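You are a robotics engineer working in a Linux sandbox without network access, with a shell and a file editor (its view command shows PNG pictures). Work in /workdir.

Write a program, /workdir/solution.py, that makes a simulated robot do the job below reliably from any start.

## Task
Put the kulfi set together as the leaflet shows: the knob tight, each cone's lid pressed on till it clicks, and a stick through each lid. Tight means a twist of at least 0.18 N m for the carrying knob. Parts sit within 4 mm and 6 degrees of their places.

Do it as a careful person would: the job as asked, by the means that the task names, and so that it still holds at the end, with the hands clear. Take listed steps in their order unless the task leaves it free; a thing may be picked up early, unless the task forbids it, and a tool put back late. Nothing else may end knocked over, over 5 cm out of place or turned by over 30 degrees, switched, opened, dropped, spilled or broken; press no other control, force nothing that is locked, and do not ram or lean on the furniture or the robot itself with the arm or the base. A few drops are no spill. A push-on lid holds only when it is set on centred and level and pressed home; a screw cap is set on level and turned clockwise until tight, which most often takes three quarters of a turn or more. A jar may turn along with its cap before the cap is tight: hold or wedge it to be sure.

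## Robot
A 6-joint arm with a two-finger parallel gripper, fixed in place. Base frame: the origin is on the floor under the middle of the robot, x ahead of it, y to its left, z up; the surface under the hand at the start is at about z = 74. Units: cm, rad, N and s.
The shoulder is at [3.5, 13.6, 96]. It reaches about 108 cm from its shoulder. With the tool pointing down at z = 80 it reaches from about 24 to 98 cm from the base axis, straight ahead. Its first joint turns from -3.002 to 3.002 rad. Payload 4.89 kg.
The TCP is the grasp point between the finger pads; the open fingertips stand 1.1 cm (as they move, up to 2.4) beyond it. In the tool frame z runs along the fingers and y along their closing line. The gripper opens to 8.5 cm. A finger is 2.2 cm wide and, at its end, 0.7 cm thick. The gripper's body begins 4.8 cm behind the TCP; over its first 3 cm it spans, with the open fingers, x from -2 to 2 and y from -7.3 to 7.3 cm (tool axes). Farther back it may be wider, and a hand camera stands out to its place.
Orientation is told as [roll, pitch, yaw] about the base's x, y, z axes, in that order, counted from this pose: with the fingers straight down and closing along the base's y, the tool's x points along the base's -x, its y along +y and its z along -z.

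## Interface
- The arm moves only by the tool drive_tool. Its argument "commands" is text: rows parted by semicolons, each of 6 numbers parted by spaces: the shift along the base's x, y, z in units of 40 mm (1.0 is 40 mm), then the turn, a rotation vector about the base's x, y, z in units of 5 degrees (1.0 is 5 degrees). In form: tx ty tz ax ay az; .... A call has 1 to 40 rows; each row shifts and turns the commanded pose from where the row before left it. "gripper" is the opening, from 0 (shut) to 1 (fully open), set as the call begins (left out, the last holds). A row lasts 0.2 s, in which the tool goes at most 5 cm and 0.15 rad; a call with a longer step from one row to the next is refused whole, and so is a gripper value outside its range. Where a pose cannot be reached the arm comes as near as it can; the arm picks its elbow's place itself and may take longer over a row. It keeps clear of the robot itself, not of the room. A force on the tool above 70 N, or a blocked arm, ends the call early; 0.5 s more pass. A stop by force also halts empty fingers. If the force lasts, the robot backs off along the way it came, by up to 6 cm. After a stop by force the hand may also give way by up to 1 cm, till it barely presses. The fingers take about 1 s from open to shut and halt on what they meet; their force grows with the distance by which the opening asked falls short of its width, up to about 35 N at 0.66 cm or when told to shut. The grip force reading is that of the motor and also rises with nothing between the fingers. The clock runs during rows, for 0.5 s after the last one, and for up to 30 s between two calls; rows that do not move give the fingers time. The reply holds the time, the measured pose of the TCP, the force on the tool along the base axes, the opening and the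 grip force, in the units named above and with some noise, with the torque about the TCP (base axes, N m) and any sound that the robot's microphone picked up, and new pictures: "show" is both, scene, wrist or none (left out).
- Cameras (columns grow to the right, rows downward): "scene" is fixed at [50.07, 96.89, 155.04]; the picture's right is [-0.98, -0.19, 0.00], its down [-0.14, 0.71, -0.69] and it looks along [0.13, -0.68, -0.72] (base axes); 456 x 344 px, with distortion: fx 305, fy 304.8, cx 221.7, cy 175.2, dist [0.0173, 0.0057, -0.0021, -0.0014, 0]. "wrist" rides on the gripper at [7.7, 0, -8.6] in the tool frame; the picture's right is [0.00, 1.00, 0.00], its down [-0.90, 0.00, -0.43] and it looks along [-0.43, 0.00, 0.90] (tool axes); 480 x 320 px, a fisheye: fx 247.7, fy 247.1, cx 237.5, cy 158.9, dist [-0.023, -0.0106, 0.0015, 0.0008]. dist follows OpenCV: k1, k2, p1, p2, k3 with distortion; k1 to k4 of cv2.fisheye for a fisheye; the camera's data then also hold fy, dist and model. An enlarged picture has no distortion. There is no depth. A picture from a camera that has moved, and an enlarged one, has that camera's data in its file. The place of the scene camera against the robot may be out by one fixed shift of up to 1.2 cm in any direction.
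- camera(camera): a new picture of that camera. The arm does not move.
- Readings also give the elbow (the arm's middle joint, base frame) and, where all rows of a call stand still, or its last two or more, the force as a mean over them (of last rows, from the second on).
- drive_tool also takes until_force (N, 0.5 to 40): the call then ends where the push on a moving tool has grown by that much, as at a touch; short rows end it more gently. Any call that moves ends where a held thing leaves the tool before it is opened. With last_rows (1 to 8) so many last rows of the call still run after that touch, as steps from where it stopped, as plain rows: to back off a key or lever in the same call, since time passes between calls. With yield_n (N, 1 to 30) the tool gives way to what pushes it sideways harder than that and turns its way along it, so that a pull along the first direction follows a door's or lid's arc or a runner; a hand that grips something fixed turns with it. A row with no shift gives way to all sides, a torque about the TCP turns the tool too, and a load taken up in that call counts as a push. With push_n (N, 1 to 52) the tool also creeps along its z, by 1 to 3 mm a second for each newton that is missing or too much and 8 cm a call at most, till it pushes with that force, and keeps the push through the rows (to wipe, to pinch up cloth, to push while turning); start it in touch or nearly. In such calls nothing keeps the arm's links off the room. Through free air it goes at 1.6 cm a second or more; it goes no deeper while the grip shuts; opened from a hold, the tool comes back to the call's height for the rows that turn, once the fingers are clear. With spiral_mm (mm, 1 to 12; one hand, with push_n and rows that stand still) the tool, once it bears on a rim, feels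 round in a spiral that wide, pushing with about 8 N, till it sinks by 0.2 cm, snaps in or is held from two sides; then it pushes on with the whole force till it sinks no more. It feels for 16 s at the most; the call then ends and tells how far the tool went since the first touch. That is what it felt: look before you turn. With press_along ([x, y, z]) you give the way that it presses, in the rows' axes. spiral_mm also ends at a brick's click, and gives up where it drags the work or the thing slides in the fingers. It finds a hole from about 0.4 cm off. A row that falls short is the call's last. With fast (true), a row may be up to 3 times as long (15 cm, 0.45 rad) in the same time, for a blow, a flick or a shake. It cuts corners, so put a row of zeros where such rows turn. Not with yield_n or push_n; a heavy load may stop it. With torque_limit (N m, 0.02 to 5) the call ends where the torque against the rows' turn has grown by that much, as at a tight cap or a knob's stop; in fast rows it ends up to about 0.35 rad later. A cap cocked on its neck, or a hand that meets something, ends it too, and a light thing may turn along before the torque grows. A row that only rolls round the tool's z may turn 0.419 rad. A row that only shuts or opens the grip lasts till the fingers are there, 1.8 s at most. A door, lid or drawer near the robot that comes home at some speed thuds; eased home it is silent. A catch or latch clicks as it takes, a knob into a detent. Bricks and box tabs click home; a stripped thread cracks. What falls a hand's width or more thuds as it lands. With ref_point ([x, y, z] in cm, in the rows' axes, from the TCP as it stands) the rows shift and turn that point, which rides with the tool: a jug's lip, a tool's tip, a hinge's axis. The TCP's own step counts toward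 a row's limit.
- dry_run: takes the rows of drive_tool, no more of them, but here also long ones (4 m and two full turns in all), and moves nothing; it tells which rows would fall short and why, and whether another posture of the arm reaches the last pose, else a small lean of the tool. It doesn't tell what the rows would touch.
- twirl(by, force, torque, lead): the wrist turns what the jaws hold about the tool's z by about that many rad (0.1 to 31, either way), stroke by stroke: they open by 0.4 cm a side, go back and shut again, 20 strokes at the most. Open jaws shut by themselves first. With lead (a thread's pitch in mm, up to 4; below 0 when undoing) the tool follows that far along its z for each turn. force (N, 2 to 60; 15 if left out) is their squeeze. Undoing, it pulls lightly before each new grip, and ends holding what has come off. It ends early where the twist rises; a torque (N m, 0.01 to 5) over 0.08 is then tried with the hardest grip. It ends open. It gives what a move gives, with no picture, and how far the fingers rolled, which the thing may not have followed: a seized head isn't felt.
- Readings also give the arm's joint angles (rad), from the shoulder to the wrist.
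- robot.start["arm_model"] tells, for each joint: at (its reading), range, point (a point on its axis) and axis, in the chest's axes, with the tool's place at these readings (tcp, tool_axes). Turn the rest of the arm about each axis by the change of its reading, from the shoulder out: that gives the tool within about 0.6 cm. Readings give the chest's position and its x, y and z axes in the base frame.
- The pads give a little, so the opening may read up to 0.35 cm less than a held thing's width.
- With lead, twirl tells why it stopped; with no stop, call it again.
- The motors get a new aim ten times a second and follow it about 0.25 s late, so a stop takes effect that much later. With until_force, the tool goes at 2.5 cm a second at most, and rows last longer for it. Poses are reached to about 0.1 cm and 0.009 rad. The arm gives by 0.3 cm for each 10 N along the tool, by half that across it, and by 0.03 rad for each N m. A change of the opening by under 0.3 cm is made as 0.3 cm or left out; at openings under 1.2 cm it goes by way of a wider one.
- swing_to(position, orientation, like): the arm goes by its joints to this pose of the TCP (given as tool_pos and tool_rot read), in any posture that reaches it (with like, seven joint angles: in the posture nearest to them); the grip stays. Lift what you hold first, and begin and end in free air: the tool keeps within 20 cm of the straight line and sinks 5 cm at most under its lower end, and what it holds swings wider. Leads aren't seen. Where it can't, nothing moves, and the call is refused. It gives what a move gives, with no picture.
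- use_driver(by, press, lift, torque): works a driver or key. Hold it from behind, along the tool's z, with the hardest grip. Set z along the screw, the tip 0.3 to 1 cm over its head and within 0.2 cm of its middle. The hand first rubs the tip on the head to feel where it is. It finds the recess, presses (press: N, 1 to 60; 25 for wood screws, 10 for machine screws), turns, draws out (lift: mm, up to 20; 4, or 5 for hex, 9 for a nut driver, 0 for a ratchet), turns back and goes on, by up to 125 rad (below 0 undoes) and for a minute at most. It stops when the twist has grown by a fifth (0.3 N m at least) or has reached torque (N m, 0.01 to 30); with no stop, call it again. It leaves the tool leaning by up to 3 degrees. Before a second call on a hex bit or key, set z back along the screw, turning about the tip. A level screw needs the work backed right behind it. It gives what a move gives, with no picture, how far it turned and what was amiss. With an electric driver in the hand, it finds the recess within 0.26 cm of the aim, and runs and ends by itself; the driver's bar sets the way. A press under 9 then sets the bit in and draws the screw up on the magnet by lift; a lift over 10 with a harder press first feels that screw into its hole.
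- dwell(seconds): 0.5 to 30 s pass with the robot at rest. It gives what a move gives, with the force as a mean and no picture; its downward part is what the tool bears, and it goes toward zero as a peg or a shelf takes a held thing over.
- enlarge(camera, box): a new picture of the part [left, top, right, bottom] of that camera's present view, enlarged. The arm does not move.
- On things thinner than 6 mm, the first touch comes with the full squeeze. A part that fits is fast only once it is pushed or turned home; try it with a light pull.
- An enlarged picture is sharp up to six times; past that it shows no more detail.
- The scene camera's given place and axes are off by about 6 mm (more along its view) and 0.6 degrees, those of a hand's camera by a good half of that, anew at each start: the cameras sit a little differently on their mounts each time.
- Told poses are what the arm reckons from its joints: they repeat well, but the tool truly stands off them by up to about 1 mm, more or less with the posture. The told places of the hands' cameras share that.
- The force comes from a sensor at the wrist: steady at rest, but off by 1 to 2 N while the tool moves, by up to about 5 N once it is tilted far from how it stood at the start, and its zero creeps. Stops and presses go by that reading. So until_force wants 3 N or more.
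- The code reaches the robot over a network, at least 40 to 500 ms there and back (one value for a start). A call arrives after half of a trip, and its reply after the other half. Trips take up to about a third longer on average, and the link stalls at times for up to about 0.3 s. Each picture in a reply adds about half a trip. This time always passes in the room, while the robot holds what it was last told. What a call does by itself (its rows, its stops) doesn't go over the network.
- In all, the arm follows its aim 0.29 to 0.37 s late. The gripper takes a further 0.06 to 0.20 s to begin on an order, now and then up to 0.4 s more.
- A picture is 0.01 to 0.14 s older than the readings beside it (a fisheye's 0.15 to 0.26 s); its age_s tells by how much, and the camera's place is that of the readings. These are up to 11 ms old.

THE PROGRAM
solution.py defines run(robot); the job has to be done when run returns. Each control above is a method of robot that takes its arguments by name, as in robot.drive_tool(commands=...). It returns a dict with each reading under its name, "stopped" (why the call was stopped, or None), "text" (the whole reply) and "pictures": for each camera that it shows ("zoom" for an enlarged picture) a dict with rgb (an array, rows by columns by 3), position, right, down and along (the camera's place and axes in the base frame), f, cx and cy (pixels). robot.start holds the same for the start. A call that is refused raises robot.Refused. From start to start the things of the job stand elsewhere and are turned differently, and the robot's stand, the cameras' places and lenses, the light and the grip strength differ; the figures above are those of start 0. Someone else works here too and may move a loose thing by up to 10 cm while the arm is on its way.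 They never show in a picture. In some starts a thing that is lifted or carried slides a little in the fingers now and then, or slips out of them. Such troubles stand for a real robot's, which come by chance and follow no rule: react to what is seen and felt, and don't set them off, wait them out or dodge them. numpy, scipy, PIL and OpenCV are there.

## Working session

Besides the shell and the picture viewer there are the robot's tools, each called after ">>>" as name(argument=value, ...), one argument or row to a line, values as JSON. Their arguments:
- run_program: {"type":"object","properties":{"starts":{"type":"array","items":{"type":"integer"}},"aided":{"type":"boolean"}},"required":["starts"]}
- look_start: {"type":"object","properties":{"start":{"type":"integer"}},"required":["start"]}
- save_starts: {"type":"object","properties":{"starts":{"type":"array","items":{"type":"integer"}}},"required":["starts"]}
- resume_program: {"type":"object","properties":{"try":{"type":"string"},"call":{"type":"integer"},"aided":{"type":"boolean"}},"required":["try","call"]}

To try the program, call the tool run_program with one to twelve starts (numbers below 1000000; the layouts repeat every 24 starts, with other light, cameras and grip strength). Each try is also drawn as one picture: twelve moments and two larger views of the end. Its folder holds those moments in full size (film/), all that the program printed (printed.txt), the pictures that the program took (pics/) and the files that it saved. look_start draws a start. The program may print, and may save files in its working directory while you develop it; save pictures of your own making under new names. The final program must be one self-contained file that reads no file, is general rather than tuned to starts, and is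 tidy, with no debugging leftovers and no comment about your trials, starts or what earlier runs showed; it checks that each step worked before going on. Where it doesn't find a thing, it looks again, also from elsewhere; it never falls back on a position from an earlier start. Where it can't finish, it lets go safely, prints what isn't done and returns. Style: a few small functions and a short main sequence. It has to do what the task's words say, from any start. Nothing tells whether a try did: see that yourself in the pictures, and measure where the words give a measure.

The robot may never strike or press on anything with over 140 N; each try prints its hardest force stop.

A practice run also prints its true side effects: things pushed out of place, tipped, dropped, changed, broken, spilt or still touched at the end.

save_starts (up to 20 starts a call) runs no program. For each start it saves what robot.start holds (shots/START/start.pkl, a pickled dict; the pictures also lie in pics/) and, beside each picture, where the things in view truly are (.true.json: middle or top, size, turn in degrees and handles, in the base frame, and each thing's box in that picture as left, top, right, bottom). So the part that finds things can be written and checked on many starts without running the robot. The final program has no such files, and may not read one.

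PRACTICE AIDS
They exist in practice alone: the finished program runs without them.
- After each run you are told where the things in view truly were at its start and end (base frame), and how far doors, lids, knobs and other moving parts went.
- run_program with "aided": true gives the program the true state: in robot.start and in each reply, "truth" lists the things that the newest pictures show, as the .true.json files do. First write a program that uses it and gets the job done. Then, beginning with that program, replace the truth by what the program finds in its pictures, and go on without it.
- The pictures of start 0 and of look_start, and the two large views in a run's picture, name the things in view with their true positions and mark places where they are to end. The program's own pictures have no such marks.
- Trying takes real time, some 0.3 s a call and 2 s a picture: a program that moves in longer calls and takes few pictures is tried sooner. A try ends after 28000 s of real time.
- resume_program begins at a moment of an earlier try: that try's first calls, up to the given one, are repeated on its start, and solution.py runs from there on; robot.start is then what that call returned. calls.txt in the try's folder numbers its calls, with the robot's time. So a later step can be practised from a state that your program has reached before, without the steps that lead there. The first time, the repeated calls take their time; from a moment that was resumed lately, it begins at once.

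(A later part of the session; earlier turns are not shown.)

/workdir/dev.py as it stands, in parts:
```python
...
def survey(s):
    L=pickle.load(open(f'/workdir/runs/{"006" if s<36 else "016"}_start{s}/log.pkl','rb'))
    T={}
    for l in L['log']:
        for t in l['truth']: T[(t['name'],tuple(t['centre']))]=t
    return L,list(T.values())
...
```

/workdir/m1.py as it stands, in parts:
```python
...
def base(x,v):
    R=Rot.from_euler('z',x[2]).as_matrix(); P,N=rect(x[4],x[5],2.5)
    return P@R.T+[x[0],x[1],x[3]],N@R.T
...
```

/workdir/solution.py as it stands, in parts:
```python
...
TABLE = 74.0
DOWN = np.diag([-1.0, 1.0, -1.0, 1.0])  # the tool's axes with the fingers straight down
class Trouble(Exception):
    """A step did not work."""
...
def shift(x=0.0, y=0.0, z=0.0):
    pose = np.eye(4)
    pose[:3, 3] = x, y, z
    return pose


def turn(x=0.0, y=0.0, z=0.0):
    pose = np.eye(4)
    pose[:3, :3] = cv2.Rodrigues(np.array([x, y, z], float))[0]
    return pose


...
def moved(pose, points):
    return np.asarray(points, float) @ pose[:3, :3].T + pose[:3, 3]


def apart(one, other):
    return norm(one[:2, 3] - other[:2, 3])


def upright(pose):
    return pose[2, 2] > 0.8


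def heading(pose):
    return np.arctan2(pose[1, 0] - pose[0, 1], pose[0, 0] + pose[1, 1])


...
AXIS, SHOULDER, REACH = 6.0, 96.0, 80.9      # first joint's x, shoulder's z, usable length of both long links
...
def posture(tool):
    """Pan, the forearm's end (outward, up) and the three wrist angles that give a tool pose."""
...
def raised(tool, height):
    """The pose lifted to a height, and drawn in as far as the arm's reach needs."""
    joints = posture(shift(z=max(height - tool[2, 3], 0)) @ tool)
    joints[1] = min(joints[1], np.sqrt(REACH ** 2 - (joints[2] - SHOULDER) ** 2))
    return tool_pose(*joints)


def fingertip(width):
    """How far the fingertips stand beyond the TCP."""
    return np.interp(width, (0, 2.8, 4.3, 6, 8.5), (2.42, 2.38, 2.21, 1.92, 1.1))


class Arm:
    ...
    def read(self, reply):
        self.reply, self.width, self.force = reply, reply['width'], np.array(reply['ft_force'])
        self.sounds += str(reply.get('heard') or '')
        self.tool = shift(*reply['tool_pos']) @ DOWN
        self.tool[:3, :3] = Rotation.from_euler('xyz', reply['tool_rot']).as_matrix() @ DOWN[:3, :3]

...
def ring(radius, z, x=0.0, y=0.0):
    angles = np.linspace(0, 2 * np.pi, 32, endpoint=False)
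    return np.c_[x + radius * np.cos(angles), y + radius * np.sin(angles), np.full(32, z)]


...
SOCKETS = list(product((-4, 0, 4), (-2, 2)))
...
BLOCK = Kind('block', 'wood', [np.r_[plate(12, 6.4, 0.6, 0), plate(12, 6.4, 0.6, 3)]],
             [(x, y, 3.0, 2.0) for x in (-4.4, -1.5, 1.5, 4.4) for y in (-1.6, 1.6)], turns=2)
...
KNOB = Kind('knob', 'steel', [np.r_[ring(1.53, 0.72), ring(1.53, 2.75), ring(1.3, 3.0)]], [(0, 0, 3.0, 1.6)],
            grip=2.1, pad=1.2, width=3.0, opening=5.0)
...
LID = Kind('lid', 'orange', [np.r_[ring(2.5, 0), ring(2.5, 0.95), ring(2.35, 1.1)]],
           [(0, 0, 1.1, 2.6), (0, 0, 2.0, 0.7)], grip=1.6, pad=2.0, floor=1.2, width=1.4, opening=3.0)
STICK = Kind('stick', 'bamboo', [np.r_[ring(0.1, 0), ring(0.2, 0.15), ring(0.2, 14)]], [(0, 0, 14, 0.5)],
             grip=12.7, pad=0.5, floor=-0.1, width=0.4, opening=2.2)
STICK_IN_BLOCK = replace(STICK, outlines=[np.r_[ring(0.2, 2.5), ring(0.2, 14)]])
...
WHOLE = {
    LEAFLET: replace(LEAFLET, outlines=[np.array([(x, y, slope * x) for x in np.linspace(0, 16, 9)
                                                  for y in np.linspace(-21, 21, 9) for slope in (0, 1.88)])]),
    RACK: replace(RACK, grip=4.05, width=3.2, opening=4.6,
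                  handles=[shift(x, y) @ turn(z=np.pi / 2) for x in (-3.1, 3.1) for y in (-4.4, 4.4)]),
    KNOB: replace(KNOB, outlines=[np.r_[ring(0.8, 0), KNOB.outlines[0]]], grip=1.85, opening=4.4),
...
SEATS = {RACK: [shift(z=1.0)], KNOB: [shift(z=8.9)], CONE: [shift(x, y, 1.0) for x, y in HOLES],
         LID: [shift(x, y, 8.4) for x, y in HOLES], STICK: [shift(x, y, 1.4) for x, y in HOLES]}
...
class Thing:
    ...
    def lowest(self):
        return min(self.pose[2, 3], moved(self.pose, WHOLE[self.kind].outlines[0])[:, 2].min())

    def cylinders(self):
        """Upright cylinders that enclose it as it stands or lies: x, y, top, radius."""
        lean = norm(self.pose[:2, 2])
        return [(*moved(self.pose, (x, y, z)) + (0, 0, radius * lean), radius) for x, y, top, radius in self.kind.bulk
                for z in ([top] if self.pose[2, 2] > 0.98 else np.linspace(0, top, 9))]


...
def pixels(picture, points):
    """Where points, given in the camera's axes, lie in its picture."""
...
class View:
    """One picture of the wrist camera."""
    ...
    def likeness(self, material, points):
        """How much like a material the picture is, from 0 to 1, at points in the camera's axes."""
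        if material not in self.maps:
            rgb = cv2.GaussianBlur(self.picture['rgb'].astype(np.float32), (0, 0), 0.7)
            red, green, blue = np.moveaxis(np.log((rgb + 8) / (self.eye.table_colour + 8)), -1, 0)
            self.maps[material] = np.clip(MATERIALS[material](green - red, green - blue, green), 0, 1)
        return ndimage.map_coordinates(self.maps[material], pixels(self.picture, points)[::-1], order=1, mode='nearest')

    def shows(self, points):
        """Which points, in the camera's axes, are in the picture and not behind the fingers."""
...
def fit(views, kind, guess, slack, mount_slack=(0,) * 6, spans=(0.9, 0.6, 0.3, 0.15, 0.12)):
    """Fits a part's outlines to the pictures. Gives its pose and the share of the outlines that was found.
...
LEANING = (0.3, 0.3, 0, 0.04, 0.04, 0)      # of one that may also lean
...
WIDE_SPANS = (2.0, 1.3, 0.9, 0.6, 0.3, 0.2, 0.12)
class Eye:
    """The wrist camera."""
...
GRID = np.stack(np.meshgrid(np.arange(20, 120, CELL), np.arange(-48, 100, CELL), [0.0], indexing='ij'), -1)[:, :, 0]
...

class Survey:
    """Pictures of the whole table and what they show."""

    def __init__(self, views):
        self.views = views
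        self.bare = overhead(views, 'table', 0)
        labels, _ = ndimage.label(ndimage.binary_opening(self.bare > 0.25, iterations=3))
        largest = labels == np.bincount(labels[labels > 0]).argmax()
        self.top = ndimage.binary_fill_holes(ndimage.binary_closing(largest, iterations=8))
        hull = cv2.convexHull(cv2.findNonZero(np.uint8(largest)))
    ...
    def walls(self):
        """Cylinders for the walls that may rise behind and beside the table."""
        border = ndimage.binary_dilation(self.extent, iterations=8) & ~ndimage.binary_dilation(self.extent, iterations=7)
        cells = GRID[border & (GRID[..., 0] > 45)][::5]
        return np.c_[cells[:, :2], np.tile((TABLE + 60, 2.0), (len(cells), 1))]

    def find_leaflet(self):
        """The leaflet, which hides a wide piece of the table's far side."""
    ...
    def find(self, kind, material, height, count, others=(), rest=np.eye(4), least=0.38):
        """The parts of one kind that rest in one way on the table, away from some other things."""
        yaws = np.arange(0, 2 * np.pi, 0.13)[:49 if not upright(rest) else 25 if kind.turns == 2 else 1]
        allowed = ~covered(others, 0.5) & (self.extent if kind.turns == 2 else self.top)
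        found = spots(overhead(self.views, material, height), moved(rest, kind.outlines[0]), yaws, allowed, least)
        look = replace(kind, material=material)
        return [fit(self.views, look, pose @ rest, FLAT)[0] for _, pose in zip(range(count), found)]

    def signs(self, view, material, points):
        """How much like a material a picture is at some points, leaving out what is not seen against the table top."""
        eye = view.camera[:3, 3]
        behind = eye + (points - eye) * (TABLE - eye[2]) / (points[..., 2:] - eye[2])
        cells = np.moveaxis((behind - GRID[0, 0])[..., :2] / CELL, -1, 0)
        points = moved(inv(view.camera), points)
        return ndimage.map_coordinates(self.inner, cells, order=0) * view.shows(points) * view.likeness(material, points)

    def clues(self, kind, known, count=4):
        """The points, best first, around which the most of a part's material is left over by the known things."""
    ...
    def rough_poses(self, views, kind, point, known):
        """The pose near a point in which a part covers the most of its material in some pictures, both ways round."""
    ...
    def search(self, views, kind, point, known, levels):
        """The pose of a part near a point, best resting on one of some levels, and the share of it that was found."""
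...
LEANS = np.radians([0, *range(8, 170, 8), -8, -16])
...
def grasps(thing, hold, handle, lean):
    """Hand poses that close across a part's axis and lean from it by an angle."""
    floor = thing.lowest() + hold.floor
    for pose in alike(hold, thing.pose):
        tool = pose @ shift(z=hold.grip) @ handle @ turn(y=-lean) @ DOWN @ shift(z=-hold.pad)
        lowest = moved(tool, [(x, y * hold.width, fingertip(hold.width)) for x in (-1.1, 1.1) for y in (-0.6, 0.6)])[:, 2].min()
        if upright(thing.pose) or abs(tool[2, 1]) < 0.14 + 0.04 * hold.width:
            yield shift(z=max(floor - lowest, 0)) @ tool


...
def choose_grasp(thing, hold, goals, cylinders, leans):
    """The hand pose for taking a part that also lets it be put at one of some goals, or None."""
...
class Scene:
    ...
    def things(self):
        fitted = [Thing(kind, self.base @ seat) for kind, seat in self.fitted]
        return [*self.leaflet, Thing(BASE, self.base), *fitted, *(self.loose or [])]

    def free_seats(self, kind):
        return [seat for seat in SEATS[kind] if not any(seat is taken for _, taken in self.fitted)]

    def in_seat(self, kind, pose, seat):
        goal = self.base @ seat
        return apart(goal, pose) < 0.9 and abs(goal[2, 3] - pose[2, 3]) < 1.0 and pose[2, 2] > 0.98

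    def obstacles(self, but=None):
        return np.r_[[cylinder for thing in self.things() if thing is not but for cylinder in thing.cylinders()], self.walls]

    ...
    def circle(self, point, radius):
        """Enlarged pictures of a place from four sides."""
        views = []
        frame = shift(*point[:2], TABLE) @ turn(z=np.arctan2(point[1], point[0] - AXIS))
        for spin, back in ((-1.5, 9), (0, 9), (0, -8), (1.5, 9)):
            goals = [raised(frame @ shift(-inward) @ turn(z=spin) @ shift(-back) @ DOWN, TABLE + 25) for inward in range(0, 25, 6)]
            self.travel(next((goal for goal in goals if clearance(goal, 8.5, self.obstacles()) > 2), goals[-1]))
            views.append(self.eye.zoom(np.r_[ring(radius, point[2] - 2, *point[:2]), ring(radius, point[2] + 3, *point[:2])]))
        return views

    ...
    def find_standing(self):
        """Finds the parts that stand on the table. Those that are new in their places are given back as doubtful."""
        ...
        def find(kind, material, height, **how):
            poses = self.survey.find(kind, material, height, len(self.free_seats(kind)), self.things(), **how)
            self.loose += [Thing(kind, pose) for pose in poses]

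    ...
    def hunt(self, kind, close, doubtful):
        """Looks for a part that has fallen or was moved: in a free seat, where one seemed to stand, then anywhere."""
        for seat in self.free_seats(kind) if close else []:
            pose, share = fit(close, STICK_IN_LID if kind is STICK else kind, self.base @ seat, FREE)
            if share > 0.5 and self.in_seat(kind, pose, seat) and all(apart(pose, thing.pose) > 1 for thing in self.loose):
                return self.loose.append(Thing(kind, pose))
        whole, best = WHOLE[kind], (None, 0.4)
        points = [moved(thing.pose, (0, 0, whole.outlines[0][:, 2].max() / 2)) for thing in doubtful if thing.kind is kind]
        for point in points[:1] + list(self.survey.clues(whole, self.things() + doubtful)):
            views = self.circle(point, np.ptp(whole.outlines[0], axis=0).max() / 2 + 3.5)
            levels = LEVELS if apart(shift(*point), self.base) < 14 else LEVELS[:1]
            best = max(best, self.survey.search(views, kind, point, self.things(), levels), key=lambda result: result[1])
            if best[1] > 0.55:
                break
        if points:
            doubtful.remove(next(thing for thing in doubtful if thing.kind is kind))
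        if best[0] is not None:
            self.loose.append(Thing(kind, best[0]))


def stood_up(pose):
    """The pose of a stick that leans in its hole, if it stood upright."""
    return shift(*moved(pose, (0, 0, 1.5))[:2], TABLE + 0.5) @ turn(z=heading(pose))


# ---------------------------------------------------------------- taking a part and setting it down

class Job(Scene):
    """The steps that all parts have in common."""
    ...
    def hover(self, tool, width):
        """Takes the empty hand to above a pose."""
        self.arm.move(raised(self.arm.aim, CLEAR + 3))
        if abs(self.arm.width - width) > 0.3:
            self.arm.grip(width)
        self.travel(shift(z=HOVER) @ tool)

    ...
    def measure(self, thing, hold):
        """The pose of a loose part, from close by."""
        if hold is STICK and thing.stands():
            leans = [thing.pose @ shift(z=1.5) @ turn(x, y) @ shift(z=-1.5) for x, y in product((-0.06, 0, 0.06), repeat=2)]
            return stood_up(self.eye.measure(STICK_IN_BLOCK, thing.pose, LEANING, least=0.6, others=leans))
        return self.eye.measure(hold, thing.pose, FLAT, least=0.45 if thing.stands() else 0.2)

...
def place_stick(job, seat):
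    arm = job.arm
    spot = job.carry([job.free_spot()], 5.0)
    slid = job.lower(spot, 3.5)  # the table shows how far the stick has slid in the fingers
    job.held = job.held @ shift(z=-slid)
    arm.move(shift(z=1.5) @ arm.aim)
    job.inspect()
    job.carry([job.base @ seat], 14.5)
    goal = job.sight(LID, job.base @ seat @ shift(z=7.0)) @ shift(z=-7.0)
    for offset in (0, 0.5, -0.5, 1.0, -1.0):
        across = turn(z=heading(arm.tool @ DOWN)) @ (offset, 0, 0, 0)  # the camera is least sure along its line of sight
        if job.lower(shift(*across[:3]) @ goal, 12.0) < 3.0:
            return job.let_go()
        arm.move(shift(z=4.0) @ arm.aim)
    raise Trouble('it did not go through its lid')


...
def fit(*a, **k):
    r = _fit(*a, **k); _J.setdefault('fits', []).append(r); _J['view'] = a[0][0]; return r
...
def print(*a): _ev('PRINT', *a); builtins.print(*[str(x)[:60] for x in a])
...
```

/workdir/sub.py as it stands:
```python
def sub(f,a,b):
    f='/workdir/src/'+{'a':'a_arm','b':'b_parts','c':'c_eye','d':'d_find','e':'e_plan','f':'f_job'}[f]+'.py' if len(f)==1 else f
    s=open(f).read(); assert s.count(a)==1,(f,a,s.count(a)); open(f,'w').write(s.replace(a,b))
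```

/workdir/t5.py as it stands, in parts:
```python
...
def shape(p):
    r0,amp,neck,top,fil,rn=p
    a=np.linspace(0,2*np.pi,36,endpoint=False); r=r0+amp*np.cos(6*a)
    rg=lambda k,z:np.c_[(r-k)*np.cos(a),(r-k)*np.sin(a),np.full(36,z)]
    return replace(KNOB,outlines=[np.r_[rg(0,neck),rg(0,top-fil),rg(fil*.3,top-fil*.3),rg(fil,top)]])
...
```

```bash
cd /workdir; ls runs | tail -3; grep -E "drag|HUNT|FITTED|PRINT|STOP|pick|left" runs/040_start83/events.txt | cut -c1-150; echo; grep -E "drag|HUNT|FITTED|PRINT|STOP|pick|left|SPIRAL" runs/041_start90/events.txt | cut -c1-150
```

```text
039_start93
040_start83
041_start90
[104 t253] HUNT 0 knob 93.9,3.0,75.5 q=0.91 94.3,1.5,75.5 axis -0.41,0.91,0.00
[111 t281] PRINT drag knob 94.3,1.5,75.5 True 93.5,-1.7,86.2
[149 t378] HUNT 1 knob 94.1,-2.0,75.5 q=0.96 94.4,-3.3,75.5 axis -0.41,0.91,0.00
[149 t378] pick WHOLE[KNOB] 94.4,-3.3,75.5 tilt 6 spin 2.2 room 1.3
[204 t521] HUNT 2 knob 57.4,42.1,75.5 q=0.84 55.4,41.0,75.5 axis 0.73,0.69,0.00
[204 t521] pick WHOLE[KNOB] 55.4,41.0,75.5 tilt 50 spin 0.1 room 2.6
[215 t554] STOP 45.68,-33.11,94.94 0,-1,1 0.0 thud row 28: the held thing left the tool; the commanded po
[215 t561] PRINT knob: stopped in row 28: the held thing left the tool; the commanded pose is now the measured one
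[255 t663] HUNT 3 knob 43.9,-32.1,75.5 q=1.00 44.4,-31.8,77.0 axis 0.00,-0.00,-1.00
[255 t663] pick WHOLE[KNOB] 44.4,-31.8,77.0 tilt 52 spin -0.0 room 2.2
[311 t820] HUNT 4 knob 59.4,43.8,75.5 q=0.84 58.8,42.4,75.5 axis 0.72,0.69,0.00
[311 t820] pick WHOLE[KNOB] 58.8,42.4,75.5 tilt 42 spin 0.2 room 3.5
[328 t867] pick KNOB 50.0,35.2,74.0 tilt 0 spin 0.1 room 5.1
[349 t1076] FITTED 2

[199 t597] HUNT 0 cone 63.2,11.2,80.0 q=0.61 63.2,8.2,80.4 axis 0.15,0.98,0.10
[207 t629] PRINT drag cone 63.2,8.2,80.4 True 60.0,7.0,91.4
[245 t721] HUNT 1 cone 62.0,10.8,80.0 q=0.63 60.7,5.3,80.4 axis 0.21,0.97,0.10
[245 t721] pick WHOLE[CONE] 60.7,5.3,80.4 tilt 32 spin 1.1 room 0.2
[261 t763] pick CONE 39.2,19.2,74.0 tilt 0 spin 0.1 room 9.8
[279 t803] FITTED 7
```

>>> resume_program(
  try="036_start94",
  call=255,
)

```text
start 94: the program ran to its end; ended at 1282 s after 258 calls; force stops 0; side effects: none; picture: runs/042_start94/film.png
truly, at the start (base frame, cm): carrier base middle [66.0, 25.4, 79.1], turned -81.0 degrees; cone rack middle [81.3, 66.3, 77.9], turned 31.0 degrees; kulfi cone middle [46.0, 24.2, 78.1], turned 104.0 degrees; bamboo stick middle [75.9, 49.1, 81.5], turned -100.0 degrees; kulfi cone middle [45.5, 17.2, 78.1], turned 78.0 degrees; bamboo stick middle [75.1, 45.2, 81.5], turned -100.0 degrees; bamboo stick middle [74.4, 41.3, 81.5], turned -100.0 degrees; kulfi cone middle [77.7, -5.9, 78.1], turned -29.0 degrees; bamboo stick middle [79.7, 48.9, 81.5], turned -100.0 degrees; kulfi cone middle [53.5, 6.0, 78.1], turned -15.0 degrees; bamboo stick middle [78.9, 44.5, 81.5], turned -100.0 degrees; kulfi cone middle [92.1, 3.6, 78.1], turned 149.0 degrees; bamboo stick middle [78.2, 41.0, 81.5], turned -100.0 degrees; carrying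 knob middle [54.8, 54.7, 75.5], turned -158.0 degrees; cone lid middle [66.5, 2.6, 75.0], turned 166.0 degrees; cone lid middle [66.5, -18.3, 75.0], turned 143.0 degrees
truly, at the end (base frame, cm): carrier base middle [66.0, 25.4, 79.1], turned -81.0 degrees; cone rack middle [66.0, 25.3, 78.9], turned 99.0 degrees; kulfi cone middle [61.7, 24.5, 79.1], turned 96.0 degrees; bamboo stick middle [75.9, 49.1, 81.5], turned -100.0 degrees; kulfi cone middle [70.4, 25.9, 79.1], turned 38.0 degrees; bamboo stick middle [75.1, 45.2, 81.5], turned -100.0 degrees; kulfi cone middle [62.7, 18.5, 79.1], turned 47.0 degrees; bamboo stick middle [74.4, 41.3, 81.5], turned -100.0 degrees; kulfi cone middle [69.5, 32.1, 79.2], turned 46.0 degrees; bamboo stick middle [79.7, 48.9, 81.5], turned -100.0 degrees; kulfi cone middle [71.4, 19.8, 79.1], turned -49.0 degrees; bamboo stick middle [78.9, 44.5, 81.5], turned -100.0 degrees; kulfi cone middle [60.7, 30.6, 79.1], turned -127.0 degrees; bamboo stick middle [78.2, 41.0, 81.5], turned -100.0 degrees; carrying knob middle [66.0, 25.4, 84.4], turned 157.0 degrees; cone lid middle [61.7, 24.5, 83.4], turned -172.0 degrees
lid: stopped in row 3: the held thing left the tool; the com
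```

>>> resume_program(
  try="036_start96",
  call=403,
)

```text
start 96: the program ran to its end; ended at 1171 s after 76 calls; force stops 0; side effects: none; picture: runs/043_start96/film.png
truly, at the start (base frame, cm): carrier base middle [53.9, 18.4, 79.1], turned -26.0 degrees; cone rack middle [55.6, 46.0, 77.9], turned 57.0 degrees; kulfi cone middle [90.2, 13.7, 78.1], turned 38.0 degrees; bamboo stick middle [87.5, 39.2, 81.5], turned -80.0 degrees; kulfi cone middle [96.6, -6.9, 78.1], turned 161.0 degrees; bamboo stick middle [88.2, 35.2, 81.5], turned -80.0 degrees; kulfi cone middle [68.0, -4.9, 78.1], turned -83.0 degrees; bamboo stick middle [88.9, 31.3, 81.5], turned -80.0 degrees; kulfi cone middle [64.4, -19.4, 78.1], turned -141.0 degrees; bamboo stick middle [91.2, 40.2, 81.5], turned -80.0 degrees; kulfi cone middle [81.2, 32.7, 78.1], turned 102.0 degrees; bamboo stick middle [92.0, 35.8, 81.5], turned -80.0 degrees; kulfi cone middle [74.1, -23.6, 78.1], turned -57.0 degrees; bamboo stick middle [92.5, 32.3, 81.5], turned -80.0 degrees; carrying knob middle [55.3, 68.1, 75.5], turned 107.0 degrees; cone lid middle [56.1, -5.2, 75.0], turned 153.0 degrees
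truly, at the end (base frame, cm): carrier base middle [53.9, 18.4, 79.1], turned -26.0 degrees; cone rack middle [54.0, 18.4, 78.9], turned -26.0 degrees; kulfi cone middle [57.8, 11.8, 79.1], turned 26.0 degrees; bamboo stick middle [87.5, 39.2, 81.5], turned -80.0 degrees; kulfi cone middle [46.6, 17.2, 79.1], turned -179.0 degrees; bamboo stick middle [88.2, 35.2, 81.5], turned -80.0 degrees; kulfi cone middle [52.1, 14.5, 79.1], turned -25.0 degrees; bamboo stick middle [88.9, 31.3, 81.5], turned -80.0 degrees; kulfi cone middle [56.0, 22.4, 79.1], turned -60.0 degrees; bamboo stick middle [91.2, 40.2, 81.5], turned -80.0 degrees; kulfi cone middle [50.4, 25.1, 79.1], turned 75.0 degrees; bamboo stick middle [92.0, 35.8, 81.5], turned -80.0 degrees; kulfi cone middle [61.6, 19.8, 79.1], turned -26.0 degrees; bamboo stick middle [92.5, 32.3, 81.5], turned -80.0 degrees; carrying knob middle [53.9, 18.4, 84.4], turned 55.0 degrees; cone lid middle [56.0, 22.4, 83.4], turned -145.0 degrees
```

```bash
cd /workdir; for r in 042_start94 043_start96; do grep -E "drag|HUNT|FITTED|PRINT|STOP|pick|left|SPIRAL" runs/$r/events.txt | cut -c1-150; echo; done
```

```text
[296 t756] HUNT 0 lid 66.0,29.2,82.0 q=0.70 66.1,29.6,81.3 axis -0.22,-0.42,-0.88
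[303 t783] PRINT drag lid 66.1,29.6,81.3 True 64.0,33.9,89.4
[341 t873] HUNT 1 lid 65.6,30.0,82.0 q=0.76 65.3,30.2,81.3 axis 0.38,0.29,-0.88
[348 t901] PRINT drag lid 65.3,30.2,81.3 True 63.7,35.1,89.1
[387 t992] HUNT 2 lid 64.4,33.6,82.0 q=0.95 64.3,34.5,81.2 axis 0.23,-0.54,-0.81
[395 t1023] PRINT drag lid 64.3,34.5,81.2 True 64.5,39.3,87.1
[434 t1114] HUNT 3 lid 64.0,36.9,75.0 q=0.82 63.9,36.8,74.7 axis -0.07,0.31,0.95
[434 t1114] pick LID 63.9,36.8,74.7 tilt 19 spin 1.0 room 0.9
[444 t1136] STOP 63.62,38.03,90.54 0,0,-1 0.0  row 3: the held thing left the tool; the commanded pos
[444 t1137] PRINT lid: stopped in row 3: the held thing left the tool; the commanded pose is now the measured one
[485 t1231] HUNT 4 lid 65.2,40.3,75.0 q=0.97 65.3,40.4,74.0 axis 0.00,0.00,1.00
[485 t1231] pick LID 65.3,40.4,74.0 tilt 0 spin 0.8 room 1.6
[513 t1282] FITTED 11

[452 t1118] HUNT 0 lid 56.0,15.6,84.0 q=0.65 55.6,14.2,83.5 axis 0.00,0.00,1.00
[452 t1118] pick LID 55.6,14.2,83.5 tilt 0 spin -0.7 room 1.0
[479 t1170] FITTED 14
```

```bash
cd /workdir && rm -rf src_v4 && cp -r src src_v4 && cat src/*.py > solution.py && awk 'length>120{print FILENAME":"FNR": "$0}' src/*.py; python3 -m pyflakes solution.py 2>&1 | head; cat sub.py
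```

```text
src/b_parts.py:77:     LID: replace(LID, outlines=[np.r_[LID.outlines[0], ring(0.7, 2.0)]], grip=0.55, pad=1.2, floor=0.15, width=5.1, opening=6.6),
src/c_eye.py:78:                     cv2.fillConvexPoly(mask, cv2.convexHull(np.int32(np.c_[pixels(self.picture, points)])), int(index == 0))
src/c_eye.py:87:         """Points of a part's outline, the normals of the planes in which edges are seen near them, and their strength."""
src/c_eye.py:99:             offset = offsets[best] + spacing * np.clip((after - before) / (4 * strength - 2 * (before + after) + 1e-9), -1, 1)
src/d_find.py:63:         border = ndimage.binary_dilation(self.extent, iterations=8) & ~ndimage.binary_dilation(self.extent, iterations=7)
src/d_find.py:90:         return ndimage.map_coordinates(self.inner, cells, order=0) * view.shows(points) * view.likeness(material, points)
src/d_find.py:133:         return [shift(*six[:3]) @ turn(*Rotation.from_euler('ZYZ', six[3:]).as_rotvec()) @ turn(y=flip) @ shift(*-middle)
src/d_find.py:152:             fits = [(look, *fit(views, look, pose, slack, spans=WIDE_SPANS[1:]), slack) for look, pose, slack in guesses]
src/e_plan.py:13:     balls += [(x, side * (half + 0.7), tip - back, 0.75) for x in (-0.45, 0.45) for side in (-1, 1) for back in (1.3, 2.4, 3.5)]
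src/e_plan.py:59:         lowest = moved(tool, [(x, y * hold.width, fingertip(hold.width)) for x in (-1.1, 1.1) for y in (-0.6, 0.6)])[:, 2].min()
src/e_plan.py:72:     around = cylinders - np.outer(cylinders[:, 2] < thing.lowest() + 0.6, (0, 0, 0.8, 0))  # what it lies on may be touched
src/e_plan.py:83:     """The shift that takes a lying part most into the open, and the pose of the shut hand on top of the part, or None."""
src/e_plan.py:89:         gaps = [norm(own[:, None, :2] + way[:2] * share - higher[:, :2], axis=2) - higher[:, 3] for share in (0.3, 0.6, 1)]
src/f_job.py:34:         return np.r_[[cylinder for thing in self.things() if thing is not but for cylinder in thing.cylinders()], self.walls]
src/f_job.py:49:             goals = [raised(frame @ shift(-inward) @ turn(z=spin) @ shift(-back) @ DOWN, TABLE + 25) for inward in range(0, 25, 6)]
src/f_job.py:51:             views.append(self.eye.zoom(np.r_[ring(radius, point[2] - 2, *point[:2]), ring(radius, point[2] + 3, *point[:2])]))
src/f_job.py:77:         found = self.survey.find(kind, kind.material, moved(seat, kind.outlines[0])[:, 2].max(), 1, rest=seat, least=0.05)
src/f_job.py:101:         blocks = [(block, [fit(self.survey.views, STICK_IN_BLOCK, block @ shift(x, y, 0.5), LEANING) for x, y in SOCKETS])
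src/f_job.py:118:             if share > 0.5 and self.in_seat(kind, pose, seat) and all(apart(pose, thing.pose) > 1 for thing in self.loose):
src/f_job.py:121:         points = [moved(thing.pose, (0, 0, whole.outlines[0][:, 2].max() / 2)) for thing in doubtful if thing.kind is kind]
src/f_job.py:125:             best = max(best, self.survey.search(views, kind, point, self.things(), levels), key=lambda result: result[1])
src/f_job.py:169:             leans = [thing.pose @ shift(z=1.5) @ turn(x, y) @ shift(z=-1.5) for x, y in product((-0.06, 0, 0.06), repeat=2)]
src/f_job.py:201:         """Takes a fallen part of a kind, else the nearest. One that cannot go straight to its goal is set down in a free place."""
src/f_job.py:302:         """Backs off after a trouble. Unless it is to be thorough, a part still in the hand gets another try as it is."""
src/f_job.py:348:         tool = choose_grasp(Thing(KNOB, job.base @ seat @ shift(z=0.4)), KNOB, [job.base @ seat], job.obstacles(), LEANS[:1])
src/f_job.py:416:         across = turn(z=heading(arm.tool @ DOWN)) @ (offset, 0, 0, 0)  # the camera is least sure along its line of sight
src/f_job.py:434:         job.hover(shift(*moved(thing.pose, (0, 0, kind.grip))) @ turn(z=posture(job.base @ DOWN)[0]) @ DOWN, kind.opening)
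python3.13: No module named pyflakes
def sub(f,a,b):
    f='/workdir/src/'+{'a':'a_arm','b':'b_parts','c':'c_eye','d':'d_find','e':'e_plan','f':'f_job'}[f]+'.py' if len(f)==1 else f
    s=open(f).read(); assert s.count(a)==1,(f,a,s.count(a)); open(f,'w').write(s.replace(a,b))
```

```bash
cd /workdir && python3 - <<'E'
from sub import sub
sub('b','''    LID: replace(LID, outlines=[np.r_[LID.outlines[0], ring(0.7, 2.0)]], grip=0.55, pad=1.2, floor=0.15, width=5.1, opening=6.6),
''','''    LID: replace(LID, outlines=[np.r_[LID.outlines[0], ring(0.7, 2.0)]], grip=0.55, pad=1.2, floor=0.15,
                 width=5.1, opening=6.6),
''')
sub('c','''                    cv2.fillConvexPoly(mask, cv2.convexHull(np.int32(np.c_[pixels(self.picture, points)])), int(index == 0))
''','''                    hull = cv2.convexHull(np.int32(np.c_[pixels(self.picture, points)]))
                    cv2.fillConvexPoly(mask, hull, int(index == 0))
''')
sub('c','''"""Points of a part's outline, the normals of the planes in which edges are seen near them, and their strength."""''',
'''"""Points of a part's outline; for each, the plane of the edge seen near it, its strength and a pixel's size."""''')
sub('c','''            offset = offsets[best] + spacing * np.clip((after - before) / (4 * strength - 2 * (before + after) + 1e-9), -1, 1)
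''','''            peak = np.clip((after - before) / (4 * strength - 2 * (before + after) + 1e-9), -1, 1)
            offset = offsets[best] + spacing * peak
''')
sub('d','''        border = ndimage.binary_dilation(self.extent, iterations=8) & ~ndimage.binary_dilation(self.extent, iterations=7)
        cells = GRID[border & (GRID[..., 0] > 45)][::5]
''','''        wider = ndimage.binary_dilation(self.extent, iterations=7)
        cells = GRID[ndimage.binary_dilation(wider) & ~wider & (GRID[..., 0] > 45)][::5]
''')
sub('d','''        points = moved(inv(view.camera), points)
        return ndimage.map_coordinates(self.inner, cells, order=0) * view.shows(points) * view.likeness(material, points)
''','''        local = moved(inv(view.camera), points)
        return ndimage.map_coordinates(self.inner, cells, order=0) * view.shows(local) * view.likeness(material, local)
''')
sub('d','''        return [shift(*six[:3]) @ turn(*Rotation.from_euler('ZYZ', six[3:]).as_rotvec()) @ turn(y=flip) @ shift(*-middle)
                for flip in (0, np.pi)]
''','''        pose = shift(*six[:3]) @ turn(*Rotation.from_euler('ZYZ', six[3:]).as_rotvec())
        return [pose @ turn(y=flip) @ shift(*-middle) for flip in (0, np.pi)]
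''')
sub('d','''            fits = [(look, *fit(views, look, pose, slack, spans=WIDE_SPANS[1:]), slack) for look, pose, slack in guesses]
''','''            fits = [(look, *fit(views, look, pose, slack, spans=WIDE_SPANS[1:]), slack)
                    for look, pose, slack in guesses]
''')
sub('e','''    balls += [(x, side * (half + 0.7), tip - back, 0.75) for x in (-0.45, 0.45) for side in (-1, 1) for back in (1.3, 2.4, 3.5)]
''','''    balls += [(x, side * (half + 0.7), tip - back, 0.75)
              for x, side, back in product((-0.45, 0.45), (-1, 1), (1.3, 2.4, 3.5))]
''')
sub('e','''    floor = thing.lowest() + hold.floor
''','''    floor = thing.lowest() + hold.floor
    tips = [(x, y * hold.width, fingertip(hold.width)) for x in (-1.1, 1.1) for y in (-0.6, 0.6)]
''')
sub('e','''        lowest = moved(tool, [(x, y * hold.width, fingertip(hold.width)) for x in (-1.1, 1.1) for y in (-0.6, 0.6)])[:, 2].min()
''','')
sub('e','''            yield shift(z=max(floor - lowest, 0)) @ tool
''','''            yield shift(z=max(floor - moved(tool, tips)[:, 2].min(), 0)) @ tool
''')
sub('e','''    around = cylinders - np.outer(cylinders[:, 2] < thing.lowest() + 0.6, (0, 0, 0.8, 0))  # what it lies on may be touched
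''','''    below = cylinders[:, 2] < thing.lowest() + 0.6  # what it lies on may be touched
    around = cylinders - np.outer(below, (0, 0, 0.8, 0))
''')
sub('e','''"""The shift that takes a lying part most into the open, and the pose of the shut hand on top of the part, or None."""''',
'''"""The shift that takes a lying part most into the open, and the shut hand's pose on top of it, or None."""''')
sub('e','''        gaps = [norm(own[:, None, :2] + way[:2] * share - higher[:, :2], axis=2) - higher[:, 3] for share in (0.3, 0.6, 1)]
''','''        gaps = [norm(own[:, None, :2] + way[:2] * share - higher[:, :2], axis=2) - higher[:, 3]
                for share in (0.3, 0.6, 1)]
''')
sub('f','''        return np.r_[[cylinder for thing in self.things() if thing is not but for cylinder in thing.cylinders()], self.walls]
''','''        others = [thing for thing in self.things() if thing is not but]
        return np.r_[[cylinder for thing in others for cylinder in thing.cylinders()], self.walls]
''')
sub('f','''        frame = shift(*point[:2], TABLE) @ turn(z=np.arctan2(point[1], point[0] - AXIS))
''','''        x, y, z = point
        frame = shift(x, y, TABLE) @ turn(z=np.arctan2(y, x - AXIS))
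''')
sub('f','''            goals = [raised(frame @ shift(-inward) @ turn(z=spin) @ shift(-back) @ DOWN, TABLE + 25) for inward in range(0, 25, 6)]
''','''            goals = [raised(frame @ shift(-inward) @ turn(z=spin) @ shift(-back) @ DOWN, TABLE + 25)
                     for inward in range(0, 25, 6)]
''')
sub('f','''np.r_[ring(radius, point[2] - 2, *point[:2]), ring(radius, point[2] + 3, *point[:2])]''','''np.r_[ring(radius, z - 2, x, y), ring(radius, z + 3, x, y)]''')
sub('f','''        found = self.survey.find(kind, kind.material, moved(seat, kind.outlines[0])[:, 2].max(), 1, rest=seat, least=0.05)
''','''        height = moved(seat, kind.outlines[0])[:, 2].max()
        found = self.survey.find(kind, kind.material, height, 1, rest=seat, least=0.05)
''')
sub('f','''        blocks = [(block, [fit(self.survey.views, STICK_IN_BLOCK, block @ shift(x, y, 0.5), LEANING) for x, y in SOCKETS])
                  for block in self.survey.find(BLOCK, 'wood', 2.5, 3, self.things(), least=0.15)]
        if blocks:
            block, fits = max(blocks, key=lambda each: sum(share for _, share in each[1] if share > 0.3))
            fits = sorted(fits, key=lambda result: -result[1])[:len(self.free_seats(STICK))]
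            self.loose += [Thing(BLOCK, block)] + [Thing(STICK, stood_up(pose)) for pose, share in fits if share > 0.3]
''','''        self.loose += self.survey.find_sticks(len(self.free_seats(STICK)), self.things())
''')
sub('d','''    def signs(self, view, material, points):
''','''    def find_sticks(self, count, others):
        """The wooden block and the sticks that stand in it."""
        blocks = [(block, [fit(self.views, STICK_IN_BLOCK, block @ shift(x, y, 0.5), LEANING) for x, y in SOCKETS])
                  for block in self.find(BLOCK, 'wood', 2.5, 3, others, least=0.15)]
        if not blocks:
            return []
        block, fits = max(blocks, key=lambda each: sum(share for _, share in each[1] if share > 0.3))
        fits = sorted(fits, key=lambda result: -result[1])[:count]
        return [Thing(BLOCK, block)] + [Thing(STICK, stood_up(pose)) for pose, share in fits if share > 0.3]

    def signs(self, view, material, points):
''')
S='''def stood_up(pose):
    """The pose of a stick that leans in its hole, if it stood upright."""
    return shift(*moved(pose, (0, 0, 1.5))[:2], TABLE + 0.5) @ turn(z=heading(pose))


'''
sub('f',S,'')
sub('d','class Survey:\n',S+'class Survey:\n')
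sub('f','''            if share > 0.5 and self.in_seat(kind, pose, seat) and all(apart(pose, thing.pose) > 1 for thing in self.loose):
                return self.loose.append(Thing(kind, pose))
        whole, best = WHOLE[kind], (None, 0.4)
        points = [moved(thing.pose, (0, 0, whole.outlines[0][:, 2].max() / 2)) for thing in doubtful if thing.kind is kind]
        for point in points[:1] + list(self.survey.clues(whole, self.things() + doubtful)):
''','''            new = all(apart(pose, thing.pose) > 1 for thing in self.loose)
            if new and share > 0.5 and self.in_seat(kind, pose, seat):
                return self.loose.append(Thing(kind, pose))
        whole, best = WHOLE[kind], (None, 0.4)
        seeming = [thing for thing in doubtful if thing.kind is kind][:1]
        points = [moved(thing.pose, (0, 0, whole.outlines[0][:, 2].max() / 2)) for thing in seeming]
        for point in points + list(self.survey.clues(whole, self.things() + doubtful)):
''')
sub('f','''            best = max(best, self.survey.search(views, kind, point, self.things(), levels), key=lambda result: result[1])
''','''            found = self.survey.search(views, kind, point, self.things(), levels)
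            best = max(best, found, key=lambda result: result[1])
''')
sub('f','''        if points:
            doubtful.remove(next(thing for thing in doubtful if thing.kind is kind))
''','''        if seeming:
            doubtful.remove(seeming[0])
''')
sub('f','''            leans = [thing.pose @ shift(z=1.5) @ turn(x, y) @ shift(z=-1.5) for x, y in product((-0.06, 0, 0.06), repeat=2)]
''','''            leans = [thing.pose @ shift(z=1.5) @ turn(x, y) @ shift(z=-1.5)
                     for x, y in product((-0.06, 0, 0.06), repeat=2)]
''')
sub('f','''"""Takes a fallen part of a kind, else the nearest. One that cannot go straight to its goal is set down in a free place."""''',
'''"""Takes a fallen part, else the nearest. One that cannot go straight to its goal is moved to a free place."""''')
sub('f','''"""Backs off after a trouble. Unless it is to be thorough, a part still in the hand gets another try as it is."""''',
'''"""Backs off and looks again. Unless it is to be thorough, a part still in the hand just gets another try."""''')
sub('f','''        tool = choose_grasp(Thing(KNOB, job.base @ seat @ shift(z=0.4)), KNOB, [job.base @ seat], job.obstacles(), LEANS[:1])
        job.hover(tool, KNOB.opening)
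''','''        knob = Thing(KNOB, job.base @ seat @ shift(z=0.4))
        tool = choose_grasp(knob, KNOB, [job.base @ seat], job.obstacles(), LEANS[:1])
        if tool is None:
            raise Trouble('there is no room to turn it')
        job.hover(tool, KNOB.opening)
''')
sub('f','''    for offset in (0, 0.5, -0.5, 1.0, -1.0):
        across = turn(z=heading(arm.tool @ DOWN)) @ (offset, 0, 0, 0)  # the camera is least sure along its line of sight
''','''    for offset in (0, 0.5, -0.5, 1.0, -1.0):  # along the line of sight, where the camera is least sure
        across = turn(z=heading(arm.tool @ DOWN)) @ (offset, 0, 0, 0)
''')
sub('f','''        job.hover(shift(*moved(thing.pose, (0, 0, kind.grip))) @ turn(z=posture(job.base @ DOWN)[0]) @ DOWN, kind.opening)
''','''        outward = turn(z=posture(job.base @ DOWN)[0])
        job.hover(shift(*moved(thing.pose, (0, 0, kind.grip))) @ outward @ DOWN, kind.opening)
''')
sub('f','''"""The pose of a loose part, from close by."""''','''"""The pose of a loose part, seen from close by."""''')
E
awk 'length>120{print FILENAME":"FNR": "$0}' src/*.py; cat src/*.py > solution.py; python3 -c "import ast;ast.parse(open('solution.py').read())"; cat t9.py; sed -n 1,40p t11.py
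```

```text
from sv import *
def mkjob(run,s,k):
    L=LL(run,s); V=new(f'{run}_start{s}',k); d=L['surveys'][k]
    j=Job.__new__(Job); j.survey=Survey(V); j.eye=V[0].eye; j.base=d['base']; j.hold=None
    j.fitted=[(KINDS[n],[x for x in SEATS[KINDS[n]] if np.allclose(x,p)][0]) for n,p in d.get('fitted',[])]
    j.leaflet,j.walls=j.survey.find_leaflet(),j.survey.walls(); j.loose=None; j.find_standing(); return j,L
def ang(tool): return round(float(np.degrees(np.arccos(-tool[2,2].clip(-1,1)))))
if __name__=='__main__':
    for k in range(5):
        j,L=mkjob('026',73,k); print([p.round(1) for p in j.survey.clues(WHOLE[CONE],j.things())],len(j.walls))
    h=L['hunts'][19]; V=[lview(l) for l in h['views']]
    for v in V: v.eye=V[0].eye
    pose,q=j.survey.search(V,WHOLE[CONE],h['point'],j.things()); print(pose,q)
    t=Thing(CONE,pose); t0=time.time()
    for goals in j.resting_places(CONE):
        tool=choose_grasp(t,WHOLE[CONE],goals,j.obstacles(),LEANS); print(None if tool is None else (ang(tool),clearance(tool,5,j.obstacles()),inv(tool)@pose),time.time()-t0)
    j,L=mkjob('025',74,0); print([p.round(1) for p in j.survey.clues(WHOLE[STICK],j.things())])
    j,L=mkjob('027',75,0); print([p.round(1) for p in j.survey.clues(WHOLE[KNOB],j.things())])
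    j,L=mkjob('028',64,0); print([p.round(1) for p in j.survey.clues(WHOLE[RACK],j.things())])
from t9 import *
import sys
def hunt(run,s,i,show=False):
    L=LL(run,s); h=L['hunts'][i]; j,_=mkjob(run,s,h['survey']); V=[lview(l) for l in h['views']]
    for v in V: v.eye=V[0].eye
    K=dict(KINDS,leaflet=LEAFLET); known=[Thing(K[n],p) for n,p in h['known']]
    if known[0].kind is not LEAFLET: known=j.leaflet+known
    kind=KINDS[h['kind']]; t0=time.time(); pose,q=j.survey.search(V,kind,h['point'],known,LEVELS if apart(shift(*h['point']),j.base)<14 else LEVELS[:1]); kind=WHOLE[kind]
    print(run,s,i,kind.name,round(q,2),pose[:3,3].round(1),pose[:3,2].round(2),round(time.time()-t0,1))
    return [draw(v.without(known,kind.material),kind,pose) for v in V]
if __name__=='__main__':
    ims=hunt('029',73,4)+hunt('029',73,0)
    cv2.imwrite('v/a.png',mont(ims,4,0.7))
```

```bash
cd /workdir && cat > t20.py <<'E'
import dis,builtins,types,pickle,glob,sys,numpy as np,cv2
def load(d):
    m=types.ModuleType(d); sys.modules[d]=m; src=''.join(open(f).read() for f in sorted(glob.glob(d+'/*.py'))); c=compile(src,d,'exec'); exec(c,m.__dict__); return m,c
N,c=load('src'); O,_=load('src_v4')
used=set()
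def walk(c):
    for i in dis.get_instructions(c):
        if i.opname in('LOAD_GLOBAL','LOAD_NAME'): used.add(i.argval)
    for k in c.co_consts:
        if isinstance(k,types.CodeType): walk(k)
walk(c)
print('undefined',[n for n in used if n not in N.__dict__ and not hasattr(builtins,n)]); print('unused',[n for n in N.__dict__ if n not in used and not n.startswith('__')])
def job(M,L,k):
    d=L['surveys'][k]; eye=M.Eye.__new__(M.Eye); eye.mount=d['mount']; eye.table_colour=d['table']; V=[]
    for v in d['views']:
        eye.arm=types.SimpleNamespace(tool=v['tool'],width=v['width']); V.append(M.View(eye,v['pic']))
    j=M.Job.__new__(M.Job); j.survey=M.Survey(V); j.eye=eye; j.base=d['base']; j.hold=None; K={k.name:k for k in M.SEATS}
    j.fitted=[(K[n],[x for x in M.SEATS[K[n]] if np.allclose(x,p)][0]) for n,p in d['fitted']]
    j.leaflet,j.walls=j.survey.find_leaflet(),j.survey.walls(); j.loose=None; j.find_standing()
    g=[M.choose_grasp(t,t.kind,[j.base@M.SEATS[t.kind][0]],j.obstacles(t),M.LEANS) for t in j.loose[::5] if t.kind in M.SEATS]
    cl=list(j.survey.clues(M.WHOLE[M.CONE],j.things()[:-2]))
    rp=j.survey.rough_poses(V[3:6],M.WHOLE[M.CONE],cl[0],j.things()[:-2])
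    return [j.walls,np.array([t.pose for t in j.loose]),np.array([x for x in g if x is not None]),np.array(cl),np.array(rp)]
for r in ('035_start88','035_start93','035_start97'):
    L=pickle.load(open(f'runs/{r}/log.pkl','rb'))
    a,b=job(N,L,0),job(O,L,0); print(r,[(x.shape[0],x.shape==y.shape and bool(np.allclose(x,y))) for x,y in zip(a,b)])
E
python3 t20.py; cat src/*.py > solution.py; wc -l solution.py
```

```text
undefined []
unused ['run']
035_start88 [(75, True), (21, True), (5, True), (4, True), (2, True)]
035_start93 [(75, True), (21, True), (5, True), (4, True), (2, True)]
035_start97 [(134, True), (21, True), (5, True), (4, True), (2, True)]
1226 solution.py
```

```bash
cd /workdir && rm -rf src_v5 && cp -r src src_v5; cmp <(cat src/*.py) solution.py && echo same
```

```text
same
```

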